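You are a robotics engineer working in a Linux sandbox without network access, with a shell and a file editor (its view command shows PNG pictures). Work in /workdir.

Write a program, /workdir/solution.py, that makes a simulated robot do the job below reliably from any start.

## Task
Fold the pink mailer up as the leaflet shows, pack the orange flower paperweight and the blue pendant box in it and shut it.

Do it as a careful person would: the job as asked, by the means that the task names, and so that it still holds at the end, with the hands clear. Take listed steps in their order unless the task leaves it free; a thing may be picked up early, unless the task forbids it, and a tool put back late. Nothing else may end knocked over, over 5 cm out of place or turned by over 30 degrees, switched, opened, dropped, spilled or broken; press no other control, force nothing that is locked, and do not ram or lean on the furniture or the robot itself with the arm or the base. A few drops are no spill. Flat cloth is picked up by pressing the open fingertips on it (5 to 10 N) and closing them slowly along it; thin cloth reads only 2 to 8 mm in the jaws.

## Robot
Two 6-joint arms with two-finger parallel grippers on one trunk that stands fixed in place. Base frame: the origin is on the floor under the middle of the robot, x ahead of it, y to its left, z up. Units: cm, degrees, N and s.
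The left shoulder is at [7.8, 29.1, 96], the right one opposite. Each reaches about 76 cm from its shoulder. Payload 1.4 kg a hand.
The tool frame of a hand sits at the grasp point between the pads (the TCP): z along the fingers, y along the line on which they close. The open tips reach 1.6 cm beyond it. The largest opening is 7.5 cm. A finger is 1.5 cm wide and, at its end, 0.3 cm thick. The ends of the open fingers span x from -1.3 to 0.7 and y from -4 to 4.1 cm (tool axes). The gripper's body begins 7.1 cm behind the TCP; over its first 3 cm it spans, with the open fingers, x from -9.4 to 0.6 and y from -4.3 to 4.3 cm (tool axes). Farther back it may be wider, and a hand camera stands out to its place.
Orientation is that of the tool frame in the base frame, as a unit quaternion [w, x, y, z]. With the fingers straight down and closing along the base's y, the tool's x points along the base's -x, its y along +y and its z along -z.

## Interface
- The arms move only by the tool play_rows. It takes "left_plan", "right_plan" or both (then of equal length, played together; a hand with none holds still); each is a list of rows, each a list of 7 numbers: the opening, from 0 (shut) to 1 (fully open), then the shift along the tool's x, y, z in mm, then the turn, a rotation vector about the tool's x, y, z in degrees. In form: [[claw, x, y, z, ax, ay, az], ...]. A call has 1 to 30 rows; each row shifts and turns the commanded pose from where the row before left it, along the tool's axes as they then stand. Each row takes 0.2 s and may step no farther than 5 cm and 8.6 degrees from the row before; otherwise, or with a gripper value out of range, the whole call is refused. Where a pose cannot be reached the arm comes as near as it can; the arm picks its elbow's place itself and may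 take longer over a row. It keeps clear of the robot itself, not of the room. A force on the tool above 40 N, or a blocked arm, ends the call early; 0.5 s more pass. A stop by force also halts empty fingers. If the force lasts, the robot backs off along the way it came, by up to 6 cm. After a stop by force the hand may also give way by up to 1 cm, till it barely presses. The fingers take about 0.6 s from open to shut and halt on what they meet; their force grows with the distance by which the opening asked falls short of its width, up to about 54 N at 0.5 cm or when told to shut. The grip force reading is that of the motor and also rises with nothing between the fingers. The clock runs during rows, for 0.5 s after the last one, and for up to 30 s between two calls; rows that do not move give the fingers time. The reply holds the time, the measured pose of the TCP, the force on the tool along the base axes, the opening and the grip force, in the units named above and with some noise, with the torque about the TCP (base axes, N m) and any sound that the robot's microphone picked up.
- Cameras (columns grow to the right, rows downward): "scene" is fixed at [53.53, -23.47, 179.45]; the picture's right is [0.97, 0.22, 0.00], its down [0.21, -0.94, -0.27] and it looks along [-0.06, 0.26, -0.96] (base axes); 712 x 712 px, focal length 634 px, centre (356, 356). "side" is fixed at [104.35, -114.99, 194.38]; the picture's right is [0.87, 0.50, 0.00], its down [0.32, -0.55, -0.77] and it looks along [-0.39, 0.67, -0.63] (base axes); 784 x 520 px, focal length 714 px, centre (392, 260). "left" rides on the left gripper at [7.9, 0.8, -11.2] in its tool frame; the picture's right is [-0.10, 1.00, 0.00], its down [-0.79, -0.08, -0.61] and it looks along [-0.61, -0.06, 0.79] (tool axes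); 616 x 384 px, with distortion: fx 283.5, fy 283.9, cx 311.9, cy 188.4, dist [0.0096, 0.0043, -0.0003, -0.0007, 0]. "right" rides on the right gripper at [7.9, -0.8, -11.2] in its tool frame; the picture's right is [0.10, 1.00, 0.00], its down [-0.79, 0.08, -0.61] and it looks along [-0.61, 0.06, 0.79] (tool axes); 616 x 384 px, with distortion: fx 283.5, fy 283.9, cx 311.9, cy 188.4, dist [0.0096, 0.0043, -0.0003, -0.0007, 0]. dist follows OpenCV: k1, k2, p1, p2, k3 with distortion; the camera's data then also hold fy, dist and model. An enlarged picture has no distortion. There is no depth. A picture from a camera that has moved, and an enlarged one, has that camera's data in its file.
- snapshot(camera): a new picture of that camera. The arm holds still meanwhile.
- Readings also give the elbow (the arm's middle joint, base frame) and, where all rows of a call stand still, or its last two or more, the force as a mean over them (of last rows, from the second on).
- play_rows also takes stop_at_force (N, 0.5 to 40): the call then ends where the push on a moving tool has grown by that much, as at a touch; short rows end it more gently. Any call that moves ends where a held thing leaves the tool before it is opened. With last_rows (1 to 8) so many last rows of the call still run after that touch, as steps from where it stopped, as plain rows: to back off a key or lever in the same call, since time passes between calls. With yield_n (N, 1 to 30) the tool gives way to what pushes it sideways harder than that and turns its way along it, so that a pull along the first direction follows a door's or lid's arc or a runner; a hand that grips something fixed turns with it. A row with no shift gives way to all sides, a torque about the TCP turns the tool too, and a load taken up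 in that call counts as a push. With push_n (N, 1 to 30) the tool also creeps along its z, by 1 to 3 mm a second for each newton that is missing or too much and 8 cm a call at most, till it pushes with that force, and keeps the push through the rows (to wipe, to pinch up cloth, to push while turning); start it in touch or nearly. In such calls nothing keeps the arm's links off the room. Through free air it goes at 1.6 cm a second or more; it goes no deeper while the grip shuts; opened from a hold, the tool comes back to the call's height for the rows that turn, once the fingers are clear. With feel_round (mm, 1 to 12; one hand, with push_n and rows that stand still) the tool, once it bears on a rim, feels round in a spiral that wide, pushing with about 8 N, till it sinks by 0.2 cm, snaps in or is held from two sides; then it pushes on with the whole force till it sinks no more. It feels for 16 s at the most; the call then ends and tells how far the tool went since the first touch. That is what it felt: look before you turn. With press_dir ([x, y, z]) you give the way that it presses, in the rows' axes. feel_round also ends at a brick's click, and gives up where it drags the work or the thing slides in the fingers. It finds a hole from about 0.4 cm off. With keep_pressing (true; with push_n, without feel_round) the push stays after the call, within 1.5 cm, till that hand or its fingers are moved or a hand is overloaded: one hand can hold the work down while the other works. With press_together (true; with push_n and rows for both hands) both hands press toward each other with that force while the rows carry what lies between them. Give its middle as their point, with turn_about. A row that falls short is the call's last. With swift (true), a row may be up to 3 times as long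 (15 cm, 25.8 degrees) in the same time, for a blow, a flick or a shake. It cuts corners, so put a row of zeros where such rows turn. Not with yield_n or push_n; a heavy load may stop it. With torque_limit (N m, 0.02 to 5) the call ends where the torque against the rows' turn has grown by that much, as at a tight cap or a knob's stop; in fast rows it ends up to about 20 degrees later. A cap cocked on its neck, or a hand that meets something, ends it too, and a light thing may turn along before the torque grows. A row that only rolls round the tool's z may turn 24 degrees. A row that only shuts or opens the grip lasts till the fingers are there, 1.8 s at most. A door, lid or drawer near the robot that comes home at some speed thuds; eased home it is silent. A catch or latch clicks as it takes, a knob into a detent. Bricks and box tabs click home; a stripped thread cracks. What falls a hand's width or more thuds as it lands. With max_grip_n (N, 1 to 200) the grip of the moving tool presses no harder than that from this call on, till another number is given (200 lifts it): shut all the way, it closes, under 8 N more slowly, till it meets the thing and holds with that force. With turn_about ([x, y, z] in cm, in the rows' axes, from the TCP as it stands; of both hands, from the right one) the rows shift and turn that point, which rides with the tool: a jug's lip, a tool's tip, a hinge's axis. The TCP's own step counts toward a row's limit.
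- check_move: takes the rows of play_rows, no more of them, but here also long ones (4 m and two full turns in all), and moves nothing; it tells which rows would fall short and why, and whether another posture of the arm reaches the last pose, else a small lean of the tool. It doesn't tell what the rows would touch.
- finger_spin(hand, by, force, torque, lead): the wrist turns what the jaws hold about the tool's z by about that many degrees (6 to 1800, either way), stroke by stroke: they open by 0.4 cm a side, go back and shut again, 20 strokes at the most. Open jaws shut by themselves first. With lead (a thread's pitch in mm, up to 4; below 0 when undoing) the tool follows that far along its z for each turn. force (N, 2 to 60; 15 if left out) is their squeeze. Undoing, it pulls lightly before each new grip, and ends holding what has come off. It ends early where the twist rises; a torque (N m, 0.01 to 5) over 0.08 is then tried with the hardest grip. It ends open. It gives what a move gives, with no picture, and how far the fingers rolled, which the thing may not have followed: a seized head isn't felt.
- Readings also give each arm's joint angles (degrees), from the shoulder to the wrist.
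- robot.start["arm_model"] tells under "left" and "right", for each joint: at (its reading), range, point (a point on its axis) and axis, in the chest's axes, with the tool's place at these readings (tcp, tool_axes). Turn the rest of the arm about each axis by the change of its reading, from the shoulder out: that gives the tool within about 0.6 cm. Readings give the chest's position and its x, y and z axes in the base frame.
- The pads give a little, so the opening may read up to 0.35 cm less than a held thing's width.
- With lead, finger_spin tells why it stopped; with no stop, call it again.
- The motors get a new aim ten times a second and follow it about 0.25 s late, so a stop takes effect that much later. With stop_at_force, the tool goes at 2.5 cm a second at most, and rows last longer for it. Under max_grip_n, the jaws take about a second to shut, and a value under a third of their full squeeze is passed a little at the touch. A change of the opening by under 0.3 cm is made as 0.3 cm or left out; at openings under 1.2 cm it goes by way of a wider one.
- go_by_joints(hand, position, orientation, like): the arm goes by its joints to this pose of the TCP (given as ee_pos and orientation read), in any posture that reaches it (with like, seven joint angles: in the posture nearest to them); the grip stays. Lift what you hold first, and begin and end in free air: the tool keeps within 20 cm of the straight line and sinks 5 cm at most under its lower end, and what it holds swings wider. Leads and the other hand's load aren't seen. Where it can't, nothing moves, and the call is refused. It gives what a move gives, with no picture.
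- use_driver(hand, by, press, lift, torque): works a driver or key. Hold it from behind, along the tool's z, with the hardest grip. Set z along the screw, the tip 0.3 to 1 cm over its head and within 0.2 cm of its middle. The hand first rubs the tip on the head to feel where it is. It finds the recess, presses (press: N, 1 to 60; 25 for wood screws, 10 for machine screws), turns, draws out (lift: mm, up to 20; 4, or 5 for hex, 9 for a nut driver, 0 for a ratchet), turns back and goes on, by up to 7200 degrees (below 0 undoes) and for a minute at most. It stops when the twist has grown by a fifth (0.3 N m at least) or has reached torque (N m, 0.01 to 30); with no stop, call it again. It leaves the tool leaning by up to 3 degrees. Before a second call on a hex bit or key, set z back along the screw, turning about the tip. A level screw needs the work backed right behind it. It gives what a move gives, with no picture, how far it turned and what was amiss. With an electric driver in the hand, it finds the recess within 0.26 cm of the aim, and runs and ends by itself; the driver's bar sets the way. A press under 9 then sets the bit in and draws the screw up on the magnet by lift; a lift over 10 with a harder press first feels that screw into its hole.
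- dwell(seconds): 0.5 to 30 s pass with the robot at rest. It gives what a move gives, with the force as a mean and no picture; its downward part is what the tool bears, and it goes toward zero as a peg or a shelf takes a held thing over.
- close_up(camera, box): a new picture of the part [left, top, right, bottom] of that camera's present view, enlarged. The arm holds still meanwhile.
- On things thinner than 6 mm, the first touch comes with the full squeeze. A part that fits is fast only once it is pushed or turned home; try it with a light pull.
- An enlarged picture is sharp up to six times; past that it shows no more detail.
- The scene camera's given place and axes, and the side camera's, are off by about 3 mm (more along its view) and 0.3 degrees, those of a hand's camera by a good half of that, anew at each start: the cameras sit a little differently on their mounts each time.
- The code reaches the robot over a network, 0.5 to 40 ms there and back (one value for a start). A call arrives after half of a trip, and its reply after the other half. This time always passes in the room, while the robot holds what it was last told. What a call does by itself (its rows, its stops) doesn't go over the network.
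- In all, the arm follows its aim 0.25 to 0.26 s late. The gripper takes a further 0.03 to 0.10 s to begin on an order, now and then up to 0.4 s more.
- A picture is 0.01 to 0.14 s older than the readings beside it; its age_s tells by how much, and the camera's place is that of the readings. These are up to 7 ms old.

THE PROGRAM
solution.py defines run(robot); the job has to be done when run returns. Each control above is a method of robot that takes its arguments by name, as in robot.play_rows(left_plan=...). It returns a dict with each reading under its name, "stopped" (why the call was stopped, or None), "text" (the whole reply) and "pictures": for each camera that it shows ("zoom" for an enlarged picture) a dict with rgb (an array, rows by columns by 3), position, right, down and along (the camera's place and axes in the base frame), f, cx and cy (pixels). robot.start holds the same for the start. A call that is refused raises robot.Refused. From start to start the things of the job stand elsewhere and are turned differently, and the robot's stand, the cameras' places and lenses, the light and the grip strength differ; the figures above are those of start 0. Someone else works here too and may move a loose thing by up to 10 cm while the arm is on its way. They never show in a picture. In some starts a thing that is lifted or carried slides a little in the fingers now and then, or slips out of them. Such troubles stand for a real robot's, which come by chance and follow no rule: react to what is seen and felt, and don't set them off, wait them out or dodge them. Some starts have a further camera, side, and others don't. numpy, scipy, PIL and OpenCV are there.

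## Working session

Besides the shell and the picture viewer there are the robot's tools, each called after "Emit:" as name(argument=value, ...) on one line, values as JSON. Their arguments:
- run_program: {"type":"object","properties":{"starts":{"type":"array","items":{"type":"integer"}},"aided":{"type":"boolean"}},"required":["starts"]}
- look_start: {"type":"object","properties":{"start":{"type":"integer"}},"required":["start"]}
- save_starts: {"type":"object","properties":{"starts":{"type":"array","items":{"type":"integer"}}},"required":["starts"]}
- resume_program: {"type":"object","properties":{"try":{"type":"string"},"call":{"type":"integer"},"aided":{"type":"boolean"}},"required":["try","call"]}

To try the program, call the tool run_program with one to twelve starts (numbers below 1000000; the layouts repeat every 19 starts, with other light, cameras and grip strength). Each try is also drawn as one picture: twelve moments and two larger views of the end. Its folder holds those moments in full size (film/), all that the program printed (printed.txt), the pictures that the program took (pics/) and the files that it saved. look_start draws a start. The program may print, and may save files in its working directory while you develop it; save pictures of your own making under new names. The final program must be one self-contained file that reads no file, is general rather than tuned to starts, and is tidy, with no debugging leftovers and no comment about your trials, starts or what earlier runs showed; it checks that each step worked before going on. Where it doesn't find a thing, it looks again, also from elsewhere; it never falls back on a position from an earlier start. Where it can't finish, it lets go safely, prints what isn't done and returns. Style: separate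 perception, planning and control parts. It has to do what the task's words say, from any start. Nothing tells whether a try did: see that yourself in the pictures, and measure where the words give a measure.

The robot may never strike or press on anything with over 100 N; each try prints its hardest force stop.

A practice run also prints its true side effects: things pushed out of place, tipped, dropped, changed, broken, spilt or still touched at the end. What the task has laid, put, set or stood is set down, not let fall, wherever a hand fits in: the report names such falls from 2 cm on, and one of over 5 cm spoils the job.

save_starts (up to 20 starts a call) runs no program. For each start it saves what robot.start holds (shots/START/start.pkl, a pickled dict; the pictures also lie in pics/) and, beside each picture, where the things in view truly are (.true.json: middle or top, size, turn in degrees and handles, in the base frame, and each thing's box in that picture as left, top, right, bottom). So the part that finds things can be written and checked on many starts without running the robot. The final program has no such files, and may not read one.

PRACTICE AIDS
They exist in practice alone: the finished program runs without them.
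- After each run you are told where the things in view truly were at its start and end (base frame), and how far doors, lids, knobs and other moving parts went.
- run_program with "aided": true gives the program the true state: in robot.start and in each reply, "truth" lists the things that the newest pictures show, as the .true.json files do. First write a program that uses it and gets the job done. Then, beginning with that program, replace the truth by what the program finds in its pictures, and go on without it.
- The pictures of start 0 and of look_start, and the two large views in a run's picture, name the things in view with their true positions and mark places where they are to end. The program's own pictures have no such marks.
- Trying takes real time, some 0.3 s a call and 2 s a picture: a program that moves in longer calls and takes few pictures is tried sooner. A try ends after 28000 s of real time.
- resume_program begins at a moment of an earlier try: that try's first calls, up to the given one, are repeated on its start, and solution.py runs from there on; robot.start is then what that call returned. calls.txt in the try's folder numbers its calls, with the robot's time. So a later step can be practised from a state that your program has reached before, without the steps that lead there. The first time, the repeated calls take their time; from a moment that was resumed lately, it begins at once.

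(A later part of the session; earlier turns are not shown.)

```bash
cd /workdir; cat src/g_job.py src/e_order.py
```

```text
# ============================================================================ the job


class Job:
    """Looks, chooses the next step, has it done, and looks again."""

    def __init__(self, robot):
        self.hands = Hands(robot)
        self.eyes, self.scene = self.hands.eyes, None
        self.board, self.items, self.packed = None, {}, False

    @property
    def mailer(self):
        return self.scene.mailer

    def stages(self):
        return [
            ("find the things", self.get_ready),
            ("free the blank", self.free_blank),
            ("fold up the front wall", lambda: self.work_through(front_wall_step)),
            ("fold up the back wall", lambda: self.work_through(back_wall_step)),
            ("fold in the ears", lambda: self.work_through(ear_step)),
            ("roll in the sides", lambda: self.work_through(lambda folds, tries: side_step(folds, tries, self.hands.locked))),
            ("pack the paperweight and the pendant box", self.pack),
            ("fold in the lid's wings", lambda: self.work_through(wing_step)),
            ("tuck the lid in", lambda: self.work_through(lid_step)),
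        ]

    # ---------------------------------------------------------------- looking

    def level(self, point):
        """The height of what would carry an item at a place."""
        on_board = self.board and self.board.block().distance(np.r_[point[:2], TABLE]) < 0.3
        return TABLE + (BOARD_HEIGHT if on_board else CARD if self.in_tray(point) else 0)

    def in_tray(self, point):
        return (np.abs((point - self.mailer.origin) @ self.mailer.axes)[:2] < [WALL_U, HALF_DEPTH]).all()

    def spot(self, view, name):
        rim = np.array([self.mailer.at(u, v, 5.3) for u, v in product((-7.7, 7.7), (-4.9, 4.9))])
        return find_item(view, name, self.level, rim)

    def note_item(self, item):
        if item and (not self.scene.table or self.scene.table.distance(item.foot) < 0):
            self.items[item.name] = item
            self.scene.things[item.name] = item.block()
            return item
        return None

    def note_loose_things(self, view):
        """Takes in whatever a view from above shows of the leaflet, the board and the items."""
        if leaflet := find_leaflet(view, self.mailer):
            self.scene.things["leaflet"] = leaflet
        self.board = find_board(view, self.board)
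        if self.board:
            self.scene.things["board"] = self.board.block()
        for name in SEATS:
            self.note_item(self.spot(view, name))

    def note_furniture(self, view):
        leaflet = find_leaflet(view, self.mailer)
        if leaflet:
            corner, axes = find_table(view, leaflet, self.mailer.origin)
            self.scene.things.update(leaflet=leaflet, wall=Block((-TABLE_WIDTH - 30, -10, 0), (-TABLE_WIDTH, 80, 120), corner, axes))
            self.scene.table = Block((-TABLE_WIDTH, 0, -99), (0, 60, 99), corner, axes)

    def views_from_above(self):
        """Views of the whole table, with the arms at rest and then swung either way."""
        for swing in (0, -35, 30):
            for hand in SIDE:
                self.hands.travel(self.scene, hand, Pose(*forward(hand, REST + [swing, 0, 0, 0, 0, 0]), FULL_GAP))
            yield self.eyes.view("scene")

    def views_of(self, point):
        """Ever more views of a place, and then of the whole table."""
        yield self.eyes.view("scene", point, 16)
        for hand in SIDE:
            plan = plan_viewpoint(self.scene, hand, point, 30)
            if plan.cost < FAIR:
                self.hands.travel(self.scene, hand, plan.poses[0])
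                view = self.eyes.view(hand)
                self.hands.rest(self.scene)
                yield view
        yield from self.views_from_above()

    def locate(self, name, near):
        """Looks for an item till it is seen."""
        for view in self.views_of(near):
            if self.note_item(self.spot(view, name)):
                self.hands.rest(self.scene)
                return self.items[name]
        raise Stuck(f"the {name} isn't to be seen")

    def survey(self):
        """Finds everything from above."""
        for view in self.views_from_above():
            self.scene.mailer = fit_place(view, search_mailer(view, self.mailer, range(-180, 180, 4)))
            self.note_furniture(view)
            self.note_loose_things(view)
            if self.scene.table and self.board and len(self.items) == len(SEATS) and agreement(view, self.mailer, 0.5)[0] > 0.4:
                return
        if not self.scene.table:
            raise Stuck("the table and the leaflet aren't to be seen")

    def calibrate(self):
        """Looks at the flat blank with each hand's camera in several postures, and learns where the hands truly are."""
        for _ in range(3):
            self.hands.rest(self.scene)
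            self.scene.mailer = self.find_mailer(self.eyes.view_of(self.mailer))[0]
            shots = [("scene", self.eyes.as_given("scene", self.mailer.at(0, 6), 27))]
            for hand in SIDE:
                for pose in plan_tour(self.scene, hand):
                    self.hands.travel(self.scene, hand, pose)
                    self.hands.wait(0.5)
                    shots.append((hand, self.eyes.as_given(hand)))
                self.hands.rest(self.scene)
            if self.eyes.in_place(self.mailer) and np.median(self.eyes.calibrate(self.mailer, shots)) > 0.6:
                self.scene.misreadings = {hand: arm.misreading for hand, arm in self.hands.arms.items()}
                return
        raise Stuck("the hands' cameras don't agree on where the mailer lies")

    def get_ready(self):
        self.scene = Scene(Mailer((40, 0), -90), {})
        self.survey()
        self.calibrate()
        self.look()

    def find_mailer(self, view):
        """The mailer's place as a view from above shows it, and that view; a new one if it has been moved out of it."""
        mailer = fit_place(view, self.mailer)
        if agreement(view, mailer)[0] > 0.6:
            return mailer, view
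        whole = self.eyes.view("scene")
        found = fit_place(whole, search_mailer(whole, self.mailer, range(-100, 101, 4)))
        again = self.eyes.view_of(found)
        return max((mailer, view), (fit_place(again, found), again), key=lambda pair: agreement(pair[1], pair[0])[0])

    def look(self, doubtful=()):
        """Takes the arms out of the way and sees how the mailer lies and is folded, and where the items are."""
        self.hands.rest(self.scene)
        mailer, above = self.find_mailer(self.eyes.view_of(self.mailer))
        self.scene.mailer = fit_mailer(above, [self.eyes.view_of(mailer, hand) for hand in SIDE], mailer, doubtful)
        if not self.packed:
            self.note_loose_things(self.eyes.view("scene"))

    # ---------------------------------------------------------------- folding

    def free_blank(self):
        """Slides the blank from under the leaflet's stand, if that rests on it."""
        for _ in range(4):
            if self.scene.things["leaflet"].distance(rim_points(self.mailer, slice(None))[0] + 0.5 * Z).min() > 0.3:
                return
            self.attempt(Step("pull the blank from under the leaflet", plan_pull_out, "pull_out", {}, None))

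    def move_mailer(self, goal):
        """Takes the mailer toward a place, leg by leg, as long as that gets it nearer."""
        setbacks = 0
        while (left := stride(self.mailer.place, goal)) > 2 and setbacks < 3:
            plan = plan_move(self.scene, goal)
            if plan.cost > RISKY:
                return
            (self.hands.drag if plan.hold_poses else self.hands.shift)(self.scene, plan)
            self.scene.mailer = self.mailer.put(plan.end)
            self.look()
            setbacks += stride(self.mailer.place, goal) > left - 1

    def make_room(self, planner, favourite, elsewhere=False):
        """A plan for a step, for which the mailer is first moved if it has to be, or if the step keeps failing where it is."""
        plan = planner(self.scene)
        for again in (False, True):
            if favourite is not None and (plan.cost > (FAIR if again else EASY) or elsewhere and not again):
                self.move_mailer(find_place(self.scene, planner, favourite, elsewhere and not again))
                plan = planner(self.scene)
        if plan.cost > RISKY:
            raise Stuck("the arms can't get at it")
        return plan

    def attempt(self, step, elsewhere=False):
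        try:
            plan = self.make_room(step.planner, step.place, elsewhere)
            getattr(self.hands, step.skill)(self.scene, plan)
            self.scene.mailer = self.mailer.folded(step.folds)
        except Stuck as trouble:
            print(f"Trying to {step.name}: {trouble}")
            self.hands.release(self.scene)
        self.look(step.folds)

    def work_through(self, next_step):
        """Takes steps, each chosen by the folds as they are seen, till none is left."""
        tries = Counter()
        while step := next_step(self.mailer.folds, tries):
            if tries[step.name] == 6:
                raise Stuck(f"failed to {step.name}")
            self.hands.failures = tries[step.name]
            self.attempt(step, tries[step.name] in (2, 4))
            tries[step.name] += 1

    # ---------------------------------------------------------------- packing

    def is_packed(self, item):
        return all(self.in_tray(corner) for corner in item.corners())

    def next_carry(self, loose):
        """The plan that brings an item into the tray, or first to a place from which that is easier."""
        def planner(scene):
            plan = cheapest(plan_packing(scene, item) for item in loose)
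            return plan if plan.cost < EASY else cheapest([plan, plan_parking(scene, plan.item)])

        return self.make_room(planner, TRAY_PLACE)

    def pack(self):
        """Carries the items into the tray till both are seen lying in it."""
        places = {name: self.items[name].foot if name in self.items else self.mailer.origin for name in SEATS}
        for attempt in range(12):
            items = [self.locate(name, place) for name, place in places.items()]
            places = {item.name: item.foot for item in items}
            loose = [item for item in items if not self.is_packed(item)]
            if not loose:
                self.packed = True
                for name in SEATS:
                    del self.scene.things[name]
                return
            self.hands.failures = max(attempt - 3, 0)
            try:
                plan = self.next_carry(loose)
                self.hands.carry(self.scene, plan, self.spot)
                places[plan.item.name] = plan.foot
                del self.scene.things[plan.item.name]
            except Stuck as trouble:
                print(f"Trying to pack: {trouble}")
                self.hands.release(self.scene)
            self.look()
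        raise Stuck("failed to pack " + " and ".join(item.name for item in loose))


def run(robot):
    job = Job(robot)
    stages = job.stages()
    for done, (_, stage) in enumerate(stages):
        try:
            stage()
        except Stuck as trouble:
            job.hands.release(job.scene)
            job.hands.rest(job.scene)
            print(f"Stopped: {trouble}. Not done: " + "; ".join(name for name, _ in stages[done:]) + ".")
            return
    print("The mailer is folded, packed and shut.")


# ============================================================================ planning: what comes next, and where

FLAT_PLACE, TRAY_PLACE, LID_PLACE = (38, 12, -78), (43, 14, -82), (44, 12, -80)  # where the arms reach well
TIPPED = {LID: 34, TUCK: 84}
FRONT_EARS, BACK_EARS = ("left front ear", "right front ear"), ("left back ear", "right back ear")
WINGS = ("left lid wing", "right lid wing")
SPLAYED = dict.fromkeys(FRONT_EARS, -40)  # by the side flaps, when the front wall is folded far over
RAISED = 10  # the fold from which a fingertip fits under a panel's edge


class Step:
    """One thing to do to the mailer: its planner, the skill that carries the plan out, and the folds that it should leave."""

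    def __init__(self, name, planner, skill, folds, place):
        self.name, self.planner, self.skill, self.folds, self.place = name, planner, skill, folds, place


def find_place(scene, planner, favourite, elsewhere):
    """A free place for the mailer, near a favourite one, at which a step is easy; else the least hard one."""
    places = favourite + np.array([(x, y, yaw) for x in range(-14, 9, 2) for y in range(-36, 16, 3) for yaw in range(-48, 49, 8)])
    room = scene.room_for(places)
    rank = np.linalg.norm((places - favourite) * [1, 0.5, 0.35], axis=1) + beyond(-room, -4, 1.2) + np.where(room < 0.6, np.inf, 0)
    rank[stride(places, scene.mailer.place) < 5 * elsewhere] = np.inf
    best, least, chance = scene.mailer.place, np.inf, np.random.default_rng(0)
    for count in range(50):
        if least < EASY + min(count, 10):
            break
        if count < 22 and np.isfinite(rank.min()):
            place = places[rank.argmin()]
            rank += 8 * np.exp(-(stride(places, place) / 4.5) ** 2)
            rank[(places == place).all(1)] = np.inf
        else:
            nearby = best + chance.normal(0, [1.5, 2, 7], (40, 3))
            place = nearby[np.minimum(scene.room_for(nearby), 0.4).argmax()]
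        cost = planner(scene.having(scene.mailer.put(place))).cost
        if cost < least:
            best, least = place, cost
    return best


def lift_step(panel, roll):
    return Step(f"raise the edge of the {panel}", lambda scene: plan_lift_edge(scene, panel, roll), "lift_edge", {panel: 16}, FLAT_PLACE)


def front_wall_step(folds, tries):
    name = "fold up the front wall"
    if folds[FRONT] < RAISED:
        return lift_step(FRONT, 42)
    if folds[FRONT] < 83:
        return Step(name, lambda scene: plan_front_wall(scene, 157 + 3 * min(tries[name], 2)), "sweep", {FRONT: 92, **SPLAYED}, FLAT_PLACE)
    return None


def plan_back_ear_lift(scene):
    """Raises the edge of that ear by which the back wall is easier to fold up."""
    plans = []
    for ear in BACK_EARS:
        plans.append(plan_lift_edge(scene, ear, 36))
        plans[-1].cost = max(plans[-1].cost, plan_back_wall(scene.having(scene.mailer.folded({ear: 16})), ear).cost)
    return cheapest(plans)


def back_wall_step(folds, tries):
    ear = max(BACK_EARS, key=folds.get)
    if folds[BACK] > 34:
        return None
    if folds[ear] < RAISED and folds[BACK] < 14:
        return Step("raise the edge of a back ear", plan_back_ear_lift, "lift_edge", dict.fromkeys(BACK_EARS, 8), FLAT_PLACE)
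    return Step("fold up the back wall", lambda scene: plan_back_wall(scene, ear), "turn_by_ear", {BACK: 42, ear: 27}, FLAT_PLACE)


def ear_step(folds, tries):
    for side in SIDE:
        if sum(folds[panel] for panel in side_flap(side)) < RAISED:
            return lift_step(side + " inner wall", 40)
    for ear in FRONT_EARS + BACK_EARS:
        if folds[ear] < 76:
            name = "fold in the " + ear
            return Step(name, lambda scene: plan_ear(scene, ear, 152 + 4 * min(tries[name], 2)), "sweep", {ear: 89}, TRAY_PLACE)
    return None


def side_step(folds, tries, locked):
    for side in ("right", "left"):
        name, (outer, top, inner) = f"roll in the {side} side", side_flap(side)
        if folds[outer] + folds[top] + folds[inner] < RAISED:
            return lift_step(inner, 40)
        if folds[outer] < 75 or side not in locked and (tries[name] < 2 or folds[top] + folds[inner] < 160):
            return Step(name, lambda scene: plan_side(scene, side), "fold_side", {BACK: 90, **dict(zip(side_flap(side), ROLLED))}, TRAY_PLACE)
    return None


def wing_step(folds, tries):
    for wing in WINGS:
        if folds[wing] < 45:
            return Step("bend the " + wing, lambda scene: plan_turn_wing(scene, wing, 108), "turn_flap", {wing: 62}, LID_PLACE)
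        if folds[wing] < 80:
            return Step("fold in the " + wing, lambda scene: plan_squeeze_wing(scene, wing), "squeeze_flap", {wing: 90}, LID_PLACE)
    return None


def plan_tuck_flap_before_shutting(scene):
    """The mailer is hard to move once its lid is tipped, so its place has to do for shutting too."""
    plan = plan_squeeze_tuck_flap(scene)
    plan.cost = max(plan.cost, plan_shut(scene.having(scene.mailer.folded(TIPPED))).cost)
    return plan


def lid_step(folds, tries):
    if folds[LID] > 83:
        for flap in (TUCK, *WINGS):
            if folds[flap] < 60:
                raise Stuck(f"the {flap} sticks out")
        return None
    if folds[LID] < 20 and folds[TUCK] < 35:
        return Step("bend the tuck flap", lambda scene: plan_turn_tuck_flap(scene, 90), "turn_flap", {TUCK: 49}, LID_PLACE)
    if folds[LID] < 20:
        return Step("fold in the tuck flap", plan_tuck_flap_before_shutting, "squeeze_flap", TIPPED, LID_PLACE)
    return Step("shut the lid", plan_shut, "shut_lid", {LID: 91, TUCK: 88, **dict.fromkeys(WINGS, 90)}, LID_PLACE)
```

```bash
cd /workdir; cat src/c_plan.py src/e_move.py
```

```text
# ============================================================================ planning

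REST = np.array([-9, -12, 102, 78, 72, -66.0])  # an arm that is out of the way, with its camera on the work
NO_LOAD = np.zeros(6)
EASY, FAIR, RISKY = 35, 60, 120  # costs of plans; from 46 on, some margin is used up


class Stuck(Exception):
    """A step can't be planned or didn't work."""


class Moved(Stuck):
    """A thing isn't where it was seen."""


def hand_attitudes():
    leans = [np.eye(3)]
    for tilt in range(8, 73, 8):
        count = 4 * max(2, round(tilt / 8 + 0.6))
        leans += [turn(np.array([cos(a), sin(a), 0]), tilt) for a in np.arange(count) * 360 / count]
    return np.array([lean @ turn(Z, roll) @ FINGERS_DOWN for lean in leans for roll in range(0, 360, 30)])


ATTITUDES = hand_attitudes()


def tip_reach(R, way, gap=0.0):
    """How far the fingertips' ends stand out from their middle along a way."""
    along = np.abs(way @ R)
    return 0.55 * along[..., 0] + (0.22 + gap / 2) * along[..., 1]


class Scene:
    """What the arms have to keep clear of."""

    def __init__(self, mailer, things, table=None):
        self.mailer, self.things, self.table = mailer, things, table
        self.misreadings = {hand: Misreading(hand) for hand in SIDE}

    def having(self, mailer):
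        scene = copy.copy(self)
        scene.mailer = mailer
        return scene

    def without(self, name):
        scene = copy.copy(self)
        scene.things = {other: block for other, block in self.things.items() if other != name}
        return scene

    def distance(self, points):
        """How far points are from the table, the mailer and the things."""
        things = [block.distance(points) for block in self.things.values()]
        return np.min([points[..., 2] - TABLE, *self.mailer.distances(points).values(), *things], 0)

    def room_for(self, places):
        """How far the mailer, at places (x, y, yaw), would be from the things, and its base from the table's edge."""
        mailer, places = self.mailer, np.asarray(places, float)
        origins, axes = np.insert(places[..., None, :2], 2, TABLE, -1), transpose(turn(Z, places[..., 2]))
        rim = origins + (rim_points(mailer, slice(None, None, 7))[0] - mailer.origin) @ mailer.axes @ axes
        base = origins + PANELS["base"][3] @ axes
        outside = [block for block in self.things.values() if np.linalg.norm(block.centre - mailer.origin) > WALL_U]
        return np.min([-self.table.distance(base).max(-1)] + [block.distance(rim).min(-1) for block in (BEAM, *outside)], 0)

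    def clearance(self, balls, mailer=None, touching=(), other=None):
        """Spare room of arm postures, in cm beyond what is needed."""
        room, near_tip = trunk_clearance(balls)[..., None], np.minimum(0.12 * FROM_TIP, 1)
        for name, block in self.things.items():
            gaps = block.distance(balls) - RADII - near_tip
            room = np.minimum(room, np.where(FROM_TIP < 8, 9, gaps) if name in touching else gaps)
        gaps = balls[..., 2] - TABLE
        for name, distance in (mailer or self.mailer).distances(balls).items():
            gaps = np.minimum(gaps, np.where(FROM_TIP < 7, 9, distance) if name in touching else distance)
        gaps = (gaps - RADII) / np.maximum(near_tip, 0.3) - 0.6
        room = np.minimum(room, np.where(FROM_TIP < (2 if touching else 0), 9, gaps)).min(-1)
        return room if other is None else np.minimum(room, arm_clearance(balls, other))


def trunk_clearance(balls):
    return (np.minimum(BEAM.distance(balls), MAST.distance(balls)) - RADII)[..., 2:].min(-1) - 2


def arm_clearance(balls, other):
    """Spare room between postures of one arm and one or more of the other."""
    other = other.reshape(-1, 3)
    other = np.c_[other, np.resize(RADII, len(other))]
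    other = np.float32(other[np.unique(np.round(other / 0.6), axis=0, return_index=True)[1]])
    near, far = np.float32(balls - other[0, :3]), other[:, :3] - other[0, :3]
    squares = (near**2).sum(-1)[..., None] + (far**2).sum(-1) - 2 * near @ far.T
    return ((np.sqrt(np.abs(squares)) - other[:, 3]).min(-1) - RADII).min(-1) - 1.3


def tightness(room):
    return np.where(room < 0, 40 - 20 * room, 0) + 1.5 * np.maximum(2 - room, 0) ** 2


class Station:
    """A place that the fingertips have to pass, with what is asked of the hand there.

    place and liking are functions of the hand's attitudes; liking is a cost, about 1 for a fair one.
    load is the push that is planned there, strain the hardest that it may come to.
    """

    def __init__(self, place, liking, gap=0.0, mailer=None, touching=(), load=NO_LOAD, steady=1.0, turned=np.eye(3), attitudes=None):
        self.place = place if callable(place) else lambda R: np.broadcast_to(place, R.shape[:-1])
        self.liking, self.gap, self.mailer, self.touching, self.steady = liking, gap, mailer, touching, steady
        self.load, self.turned, self.attitudes = np.r_[load, 0, 0, 0][:6], turned, attitudes
        self.strain = self.load

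    def straining(self, more):
        station = copy.copy(self)
        station.strain = self.strain + np.r_[more, 0, 0, 0][:6]
        return station


class Course:
    """The attitudes in which one hand can pass a row of stations.

    A soft arm pushes by being sent beyond where it is, so that posture needs room as well as the true one.
    """

    def __init__(self, scene, hand, stations, attitudes=None, keep=360):
        self.hand, self.stations, self.options = hand, stations, []
        usual = scene.mailer.axes @ ATTITUDES if attitudes is None else attitudes
        for station in stations:
            attitudes = usual if station.attitudes is None else station.attitudes
            R = station.turned @ attitudes
            tips = station.place(R)
            q, spare = inverse(hand, tips, R)
            cost = station.liking(R) + tightness((spare - 7) / 5)
            best = np.argsort(cost)[:keep]
            best = best[cost[best] <= max(35, cost.min())]
            sent = scene.misreadings[hand].reading(tips[best], R[best])
            sent += give(hand, sent, station.strain)
            balls = arm_balls(hand, np.stack([q[best], sent], 1), station.gap)
            room = np.minimum(scene.clearance(balls[:, 0], station.mailer, station.touching), trunk_clearance(balls[:, 1]) + 0.5)
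            cost = cost[best] + tightness(np.minimum(room, (to_limits(sent) - 3) / 2))
            self.options.append((cost, q[best], tips[best], attitudes[best], balls if station.strain.any() else balls[:, :1]))

    def best(self, other=None, start=None):
        """(cost, poses, spheres) of the best way through, past the other arm's spheres; its worst station counts most."""
        total, trail, before, costs = None, [], None, []
        for station, (cost, q, _, R, balls) in zip(self.stations, self.options):
            if other is not None:
                cost = cost + tightness(arm_clearance(balls, other).min(-1))
            costs.append(cost)
            if total is None:
                total = cost if start is None else cost + np.abs(q - start).max(1) / 120
            else:
                swing = np.degrees(np.arccos(np.clip((np.einsum("aij,bij->ab", R, before[1]) - 1) / 2, -1, 1)))
                jump = np.abs(q[:, None] - before[0]).max(-1)
                step = total + station.steady * (swing / 25 + (swing / 22) ** 2) + 50 * (jump > 70)
                trail.append(step.argmin(1))
                total = cost + step.min(1)
            before = q, R
        picks = [total.argmin()]
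        for back in trail[::-1]:
            picks.insert(0, back[picks[0]])
        chosen = [[part[k] for part in option] for option, k in zip(self.options, picks)]
        poses = [Pose(c[2], s.turned @ c[3], s.gap, s.load) for c, s in zip(chosen, self.stations)]
        return max(cost[k] for cost, k in zip(costs, picks)) + 0.2 * total.min(), poses, np.array([c[4][[0, -1]] for c in chosen])


class Pose:
    """An aim for one hand: fingertips, attitude, opening and the push (N, N cm) to exert."""

    def __init__(self, tip, R, gap, load=NO_LOAD):
        self.tip, self.R, self.gap, self.load = np.array(tip, float), R, gap, np.r_[load, 0, 0, 0][:6]

    def but(self, shift=0.0, gap=None, load=None):
        return Pose(self.tip + shift, self.R, self.gap if gap is None else gap, self.load if load is None else load)

    def toward(self, other, share):
        R = self.R @ rot_exp(share * rot_log(self.R.T @ other.R))
        return Pose(self.tip + share * (other.tip - self.tip), R, other.gap, self.load + share * (other.load - self.load))


def finely(poses, step):
    path = poses[:1]
    for a, b in zip(poses, poses[1:]):
        count = int(max(np.linalg.norm(b.tip - a.tip), np.linalg.norm(rot_log(a.R.T @ b.R)) / 25) / step) + 1
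        path += [a.toward(b, (k + 1) / count) for k in range(count)]
    return path


def plan_transit(scene, hand, start, goal, gap, other, cargo=None):
    """Joint angles that lead an arm, with any points that it carries, from one posture to another through free air."""

    def room(q):
        spare = scene.clearance(arm_balls(hand, q, gap), other=other)
        if cargo is None:
            return spare
        tips, R = forward(hand, q)
        return np.minimum(spare, scene.distance(tips[:, None] + cargo @ transpose(R)).min(-1) - 0.6)

    nodes = [start, goal, REST]
    for end in (start, goal):
        tip, R = forward(hand, end)
        home = unit((forward(hand, REST)[0] - tip) * [1, 1, 0])
        for shift in (4 * Z, 10 * Z, 18 * Z, -6 * R[:, 2], 6 * home + 3 * Z, 10 * home + 12 * Z, 5 * X + 6 * Z):
            nodes.append(inverse(hand, tip + shift, R)[0])
    chance = np.random.default_rng(0)
    mix = chance.dirichlet([1, 1, 0.7], 90) @ np.array(nodes[:3])
    nodes = np.r_[nodes, mix + chance.normal(0, [12, 14, 14, 18, 18, 25], mix.shape)]
    spare = room(nodes)
    usable = (spare > 1) & (nodes > JOINT_RANGE[:, 0] + 6).all(1) & (nodes < JOINT_RANGE[:, 1] - 6).all(1) & (nodes[:, 2] > 30)
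    usable[:2] = True
    nodes, spare = nodes[usable], spare[usable]
    length = (np.abs(nodes[:, None] - nodes) * [1.5, 1.5, 1.5, 1, 1, 0.8]).max(-1) + 8
    checked = set()
    for _ in range(250):
        route = shortest_route(length)
        if route is None:
            break
        for a, b in zip(route, route[1:]):
            if (a, b) not in checked:
                checked.add((a, b))
                share = np.linspace(0, 1, int(length[a, b] / 3) + 2)
                ramp = share * length[a, b] / 15
                need = np.minimum(np.minimum(spare[a] - 0.2 + ramp, spare[b] - 0.2 + ramp[::-1]), 1)
                if (room(nodes[a] + share[:, None] * (nodes[b] - nodes[a])) < need).any():
                    length[a, b] = length[b, a] = np.inf
                    break
        else:
            return nodes[route[1:]]
    raise Stuck(f"no free way for the {hand} arm")


def shortest_route(length):
    """The shortest way from node 0 to node 1 of a graph, or None."""
    total, back = length[0].copy(), np.zeros(len(length), int)
    for _ in range(5):
        step = total[:, None] + length
        better = step.min(0) < total
        back, total = np.where(better, step.argmin(0), back), np.minimum(total, step.min(0))
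    route = [1]
    while route[0]:
        route.insert(0, back[route[0]])
    return route if np.isfinite(total[1]) else None


# ============================================================================ planning: looking, moving the mailer, packing

HAND_CAMERA, HAND_SIGHT = np.array([7.9, 0, -11.2]) - TIP, np.array([-0.38, 0, 0.92])  # the sight line passes above the fingers
PRESS_SPOTS = {"base": (0, 0), LID: (0, 15.5), FRONT: (0, -7.7), "left outer wall": (-11.5, 0), "right outer wall": (11.5, 0),
               "left inner wall": (-17, 0), "right inner wall": (17, 0)}
SEATS = {BOX: (-2.9, 0.3), WEIGHT: (3.3, 0.3)}
DRAG_PRESS = 8
CARRYING = 7.2  # the height of a carried thing's foot


def plan_viewpoint(scene, hand, target, distance):
    """A pose from which a hand's camera looks steeply down on a point."""
    place = lambda R: target - R @ (HAND_CAMERA + distance * HAND_SIGHT)
    liking = lambda R: (angle_between(R @ HAND_SIGHT, -Z) / 6) ** 2
    return plan_alone(scene, hand, [Station(place, liking, FULL_GAP)])


def plan_tour(scene, hand, count=7):
    """Poses, as unlike each other as can be, from which a hand's camera sees the flat blank."""
    R = ATTITUDES[angle_between(ATTITUDES @ HAND_SIGHT, -Z) < 48]
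    tips = scene.mailer.at(0, 3) + np.random.default_rng(0).uniform(-5, 5, (len(R), 3)) * [1, 1, 0] - R @ (HAND_CAMERA + 28 * HAND_SIGHT)
    q, spare = inverse(hand, tips, R)
    room = scene.clearance(arm_balls(hand, q, FULL_GAP), other=RESTING[OTHER[hand]])
    q = q[(spare > 9) & (room > 2.5) & (tips[:, 2] > TABLE + 8)]
    postures = [REST]
    while len(postures) <= min(count, len(q)):
        postures.append(q[np.linalg.norm(q[:, None] - postures, axis=-1).min(1).argmax()])
    return [Pose(*forward(hand, posture), FULL_GAP) for posture in sorted(postures[1:], key=lambda posture: -posture[5])]


def stride(a, b):
    """How far the mailer's parts go between two places."""
    return np.linalg.norm((np.asarray(a) - b) * [1, 1, 0.3], axis=-1)


def plan_leg(scene, goal, longest):
    """Places that lead the mailer part of the way to a goal, round the other things."""
    start = scene.mailer.place
    goal = np.r_[goal[:2], start[2] + wrap(goal[2] - start[2])]
    vias = (start + goal) / 2 + np.r_[[[0, 0, 0]], np.random.default_rng(0).normal(0, [6, 7, 18], (160, 3))]
    paths = np.r_[np.linspace(start, vias, 7)[:-1], np.linspace(vias, goal, 7)]
    room = scene.room_for(paths)
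    need = np.minimum(np.minimum(room[0] + 0.4 * stride(paths, start), room[-1] + 0.4 * stride(paths, goal)), 2)
    gone = np.cumsum(np.r_[np.zeros((1, len(vias))), stride(paths[1:], paths[:-1])], 0)
    best = (gone[-1] + 6 * np.maximum(need - room, 0).sum(0) + np.maximum(30 - paths[6, :, 0], 0)).argmin()
    length = gone[-1, best] / np.ceil(gone[-1, best] / longest)
    return np.array([np.interp(np.linspace(0, length, 5), gone[:, best], values) for values in paths[:, best].T]).T


def plan_drag(scene, places):
    """Both hands press on parts of the mailer that lie flat, well apart, and slide it through places."""
    states, courses = [scene.mailer.put(place) for place in places], {hand: [] for hand in SIDE}
    for panel, spot in PRESS_SPOTS.items():
        points = np.array([state.at(*spot, CARD) for state in states])
        if scene.table.distance(points).max() < -2 and scene.mailer.on(panel, *spot)[2] < TABLE + 1.3:
            stations = [Station(on_face(points[0], Z, 2.5), upright(35), touching=tuple(PANELS))]
            stations += [Station(on_face(point, Z), upright(70), 0, state, tuple(PANELS), steady=3).straining(-DRAG_PRESS * Z) for point, state in zip(points, states)]
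            for hand in SIDE:
                course = Course(scene, hand, stations, keep=200)
                courses[hand].append((course.best(None, REST), course, np.array(spot)))
    pairs = []
    for (left_cost, left_poses, left_balls), _, left_spot in courses["left"]:
        for (right_cost, *_), course, right_spot in courses["right"]:
            span = np.linalg.norm(left_spot - right_spot)
            if span > 14 and (states[2].at(*left_spot) - states[2].at(*right_spot))[1] > 0:
                pairs.append((left_cost + 200 / span, right_cost, left_poses, left_balls, course))
    plans = [Plan(np.inf, "left", [])]
    for cost, right_cost, poses, balls, course in sorted(pairs, key=lambda pair: pair[0] + pair[1]):
        if cost + right_cost < cheapest(plans).cost:
            right_cost, right_poses, _ = course.best(balls, REST)
            plans.append(Plan(cost + right_cost, "left", poses, hold_poses=right_poses))
    return cheapest(plans)


def plan_shift(scene, places):
    """One hand takes the mailer through places by its front wall."""
    mailer, plans = scene.mailer, []
    for u in (-3, 3):
        hold = pinching(mailer, FRONT, [(u, -8.3)], [])[0]
        stations = hold.stations + [Station(state.on(FRONT, u, -8.3), whichever, CARD, state, (FRONT,), steady=30, turned=turn(Z, state.yaw - mailer.yaw))
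                                    for state in map(mailer.put, places[1:])]
        plans += [plan_alone(scene, hand, stations, hold.attitudes) for hand in SIDE]
    return cheapest(plans)


def plan_pull_out(scene):
    """One hand stops the leaflet, whose stand rests on the blank, while the other slides the blank from under it."""
    mailer, leaflet = scene.mailer, scene.things["leaflet"]
    rim, (along, inward, up) = rim_points(mailer, slice(None))[0], leaflet.axes.T
    foot, away = leaflet.centre - leaflet.axes @ (leaflet.half * [0, 1, 1]), -np.cross(Z, along)
    caught = rim[leaflet.distance(rim + Z).argmin()]
    ways = turn(Z, np.arange(-45, 46, 15)) @ away
    places = mailer.place + (max((foot - caught) @ away, 0) + 4) * ways / (ways @ away)[:, None]
    end = places[(np.minimum(scene.without("leaflet").room_for(places), 1.5) + 2 * ways @ away).argmax()]
    holds = []
    for beside, height in ((0, 4), (0, 9), (6, 6), (-6, 6)):
        point = foot + along * np.clip((caught - foot) @ along + beside, -19, 19) + height * up
        holds.append(Hold([Station(on_face(point, -inward, gap), whichever, touching=("leaflet",), steady=30) for gap in (3, 0.1)], press=0))
    states, plans = [mailer.put(place) for place in np.linspace(mailer.place, end, 3)], []
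    for (rank, spot), hand in product(enumerate([(0, 0), (6, 0), (-6, 0), (11.5, 0), (-11.5, 0)]), SIDE):
        stations = [Station(on_face(state.at(*spot, CARD), Z, height), upright(60), PRESS_GAP, state, tuple(PANELS), -press * Z, 30)
                    for state, height, press in [(mailer, 2.5, 0)] + [(state, 0, 2 * DRAG_PRESS) for state in states]]
        plans.append(plan_with_help(scene, hand, stations, holds, LEVEL_JAWS))
        plans[-1].cost, plans[-1].end = plans[-1].cost + 3 * rank, end
        if plans[-1].cost < EASY:
            break
    return cheapest(plans)


def plan_move(scene, goal):
    """The next leg of the mailer's way to a place: by its front wall if that stands and can be reached, else by pressing on it."""
    plans = []
    for longest in (16, 8, 4):
        places = plan_leg(scene, goal, longest)
        for planner in (plan_shift, plan_drag) if scene.mailer.folds[FRONT] > 60 else (plan_drag,):
            plans.append(planner(scene, places))
            plans[-1].end = places[-1]
            if plans[-1].cost < FAIR:
                return plans[-1]
    return cheapest(plans)


LEANS = np.arange(-60, 61, 4)
BESIDE_FINGERS = ("board", "base", BOX, WEIGHT, *(name for name in PANELS if name.startswith(("left", "right")) and "wing" not in name))


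def grasp_options(scene, hand, foot, yaws, gap, short, tips=(0,)):
    """For each lean of the hand, the cheapest way to hold a thing that stands at a place: costs, attitudes and fingertips.

    The jaws close along one of the yaws, so far short of the thing's middle; tips are angles by which it may be out of level.
    """
    tips = np.array(tips, float)[:, None]
    R = turn(Z, yaws) @ turn(X, LEANS[:, None, None] + tips) @ with_jaws(X, -Z)[0]
    points = foot + 0.7 * R[..., 2] - short * unit(R[..., 2] * [1, 1, 0]) + (1.1 + short / 6 + 3 * sin(np.abs(tips)))[..., None] * Z
    cost = (tips / 5) ** 2
    for place in (points, points + (TABLE + CARRYING - foot[2]) * Z):
        q, spare = inverse(hand, place, R)
        room = scene.clearance(arm_balls(hand, q, gap), None, BESIDE_FINGERS, RESTING[OTHER[hand]])
        cost = cost + tightness((spare - 7) / 5) + tightness(room) + crowding(scene, place, R, gap)
    best = np.arange(len(LEANS)), *np.unravel_index(cost.reshape(len(LEANS), -1).argmin(1), cost.shape[1:])
    return cost[best], R[best], points[best]


def crowding(scene, points, R, gap):
    """The cost of fingers that come down close to an item that they aren't meant for."""
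    fingers = np.array([points + s * (gap / 2 + 0.3) * R[..., 1] for s in (1, -1)])
    return sum(beyond(-scene.things[name].distance(fingers).min(0), -1.2, 0.5) for name in SEATS if name in scene.things)


def plan_carry(scene, item, foot, yaws, askew=0):
    """A hand takes an item, with its jaws askew by an angle, and sets it down at a place, turned to one of some yaws."""
    others = scene.without(item.name)
    width = 2 * (item.outline @ [cos(askew), sin(askew)]).max() if askew % 90 == 0 else 2 * item.outline[:, 0].max() / cos(askew) + 0.7
    both_ways = lambda yaws: np.r_[yaws, np.add(yaws, 180)] + askew
    own, plans = range(0, 180, 20) if item.name == WEIGHT else [item.yaw], []
    for hand, short in product(SIDE, (0, 2.4) if item.name == BOX and askew == 0 else (0,)):
        up = grasp_options(others, hand, item.foot, both_ways(own), FULL_GAP, short)
        down = grasp_options(others, hand, foot, both_ways(yaws), width + 1, short, (0, -7, 7, -14, 14))
        cost = up[0] + down[0] + (LEANS / 25) ** 2 + 5 * short
        take, put = (Pose(points[cost.argmin()], R[cost.argmin()], FULL_GAP) for _, R, points in (up, down))
        raised = lambda pose, place: pose.but((TABLE + CARRYING - place[2]) * Z)
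        plans.append(Plan(cost.min(), hand, [raised(take, item.foot), take, raised(put, foot), put]))
    plan = cheapest(plans)
    corners = (item.corners() - plan.poses[1].tip) @ plan.poses[1].R
    plan.item, plan.foot, plan.width, plan.others = item, foot, width, others
    plan.cargo = np.linspace(corners, np.roll(corners, 2, 0), 5).reshape(-1, 3)
    return plan


def plan_packing(scene, item):
    return plan_carry(scene, item, scene.mailer.at(*SEATS[item.name], CARD), [scene.mailer.yaw])


def plan_parking(scene, item):
    """Sets an item down on the table where it is easy to take."""
    spots = np.array([(x, y, TABLE) for x in range(30, 53, 3) for y in range(-42, 43, 3)])
    room = np.min([block.distance(spots + Z) for block in scene.things.values()] + [*scene.mailer.distances(spots + Z).values()], 0)
    cost = beyond(-room, -12, 1.5) + beyond(scene.table.distance(spots), -7, 0.5) + np.abs(spots[:, 0] - 43) / 3 + np.linalg.norm(spots - item.foot, axis=1) / 4
    spot = spots[cost.argmin()]
    facing = np.degrees(np.arctan2(spot[1] - np.copysign(30, spot[1]), spot[0])) - 90
    plans = []
    for askew, doubt in ((0, 0), (12, 5), (-12, 5), (24, 15), (-24, 15), (90, 30))[:6 if item.name == BOX else 1]:
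        plans.append(plan_carry(scene, item, spot, facing + np.array([-30, 0, 30]), askew))
        plans[-1].cost += doubt
    plan = cheapest(plans)
    turned = plan.poses[3].R @ plan.poses[1].R.T @ item.axes
    parked = Thing(item.name, spot, np.degrees(np.arctan2(turned[1, 0], turned[0, 0])))
    plan.cost = max(plan.cost, plan_packing(scene, parked).cost) + 15
    return plan
```

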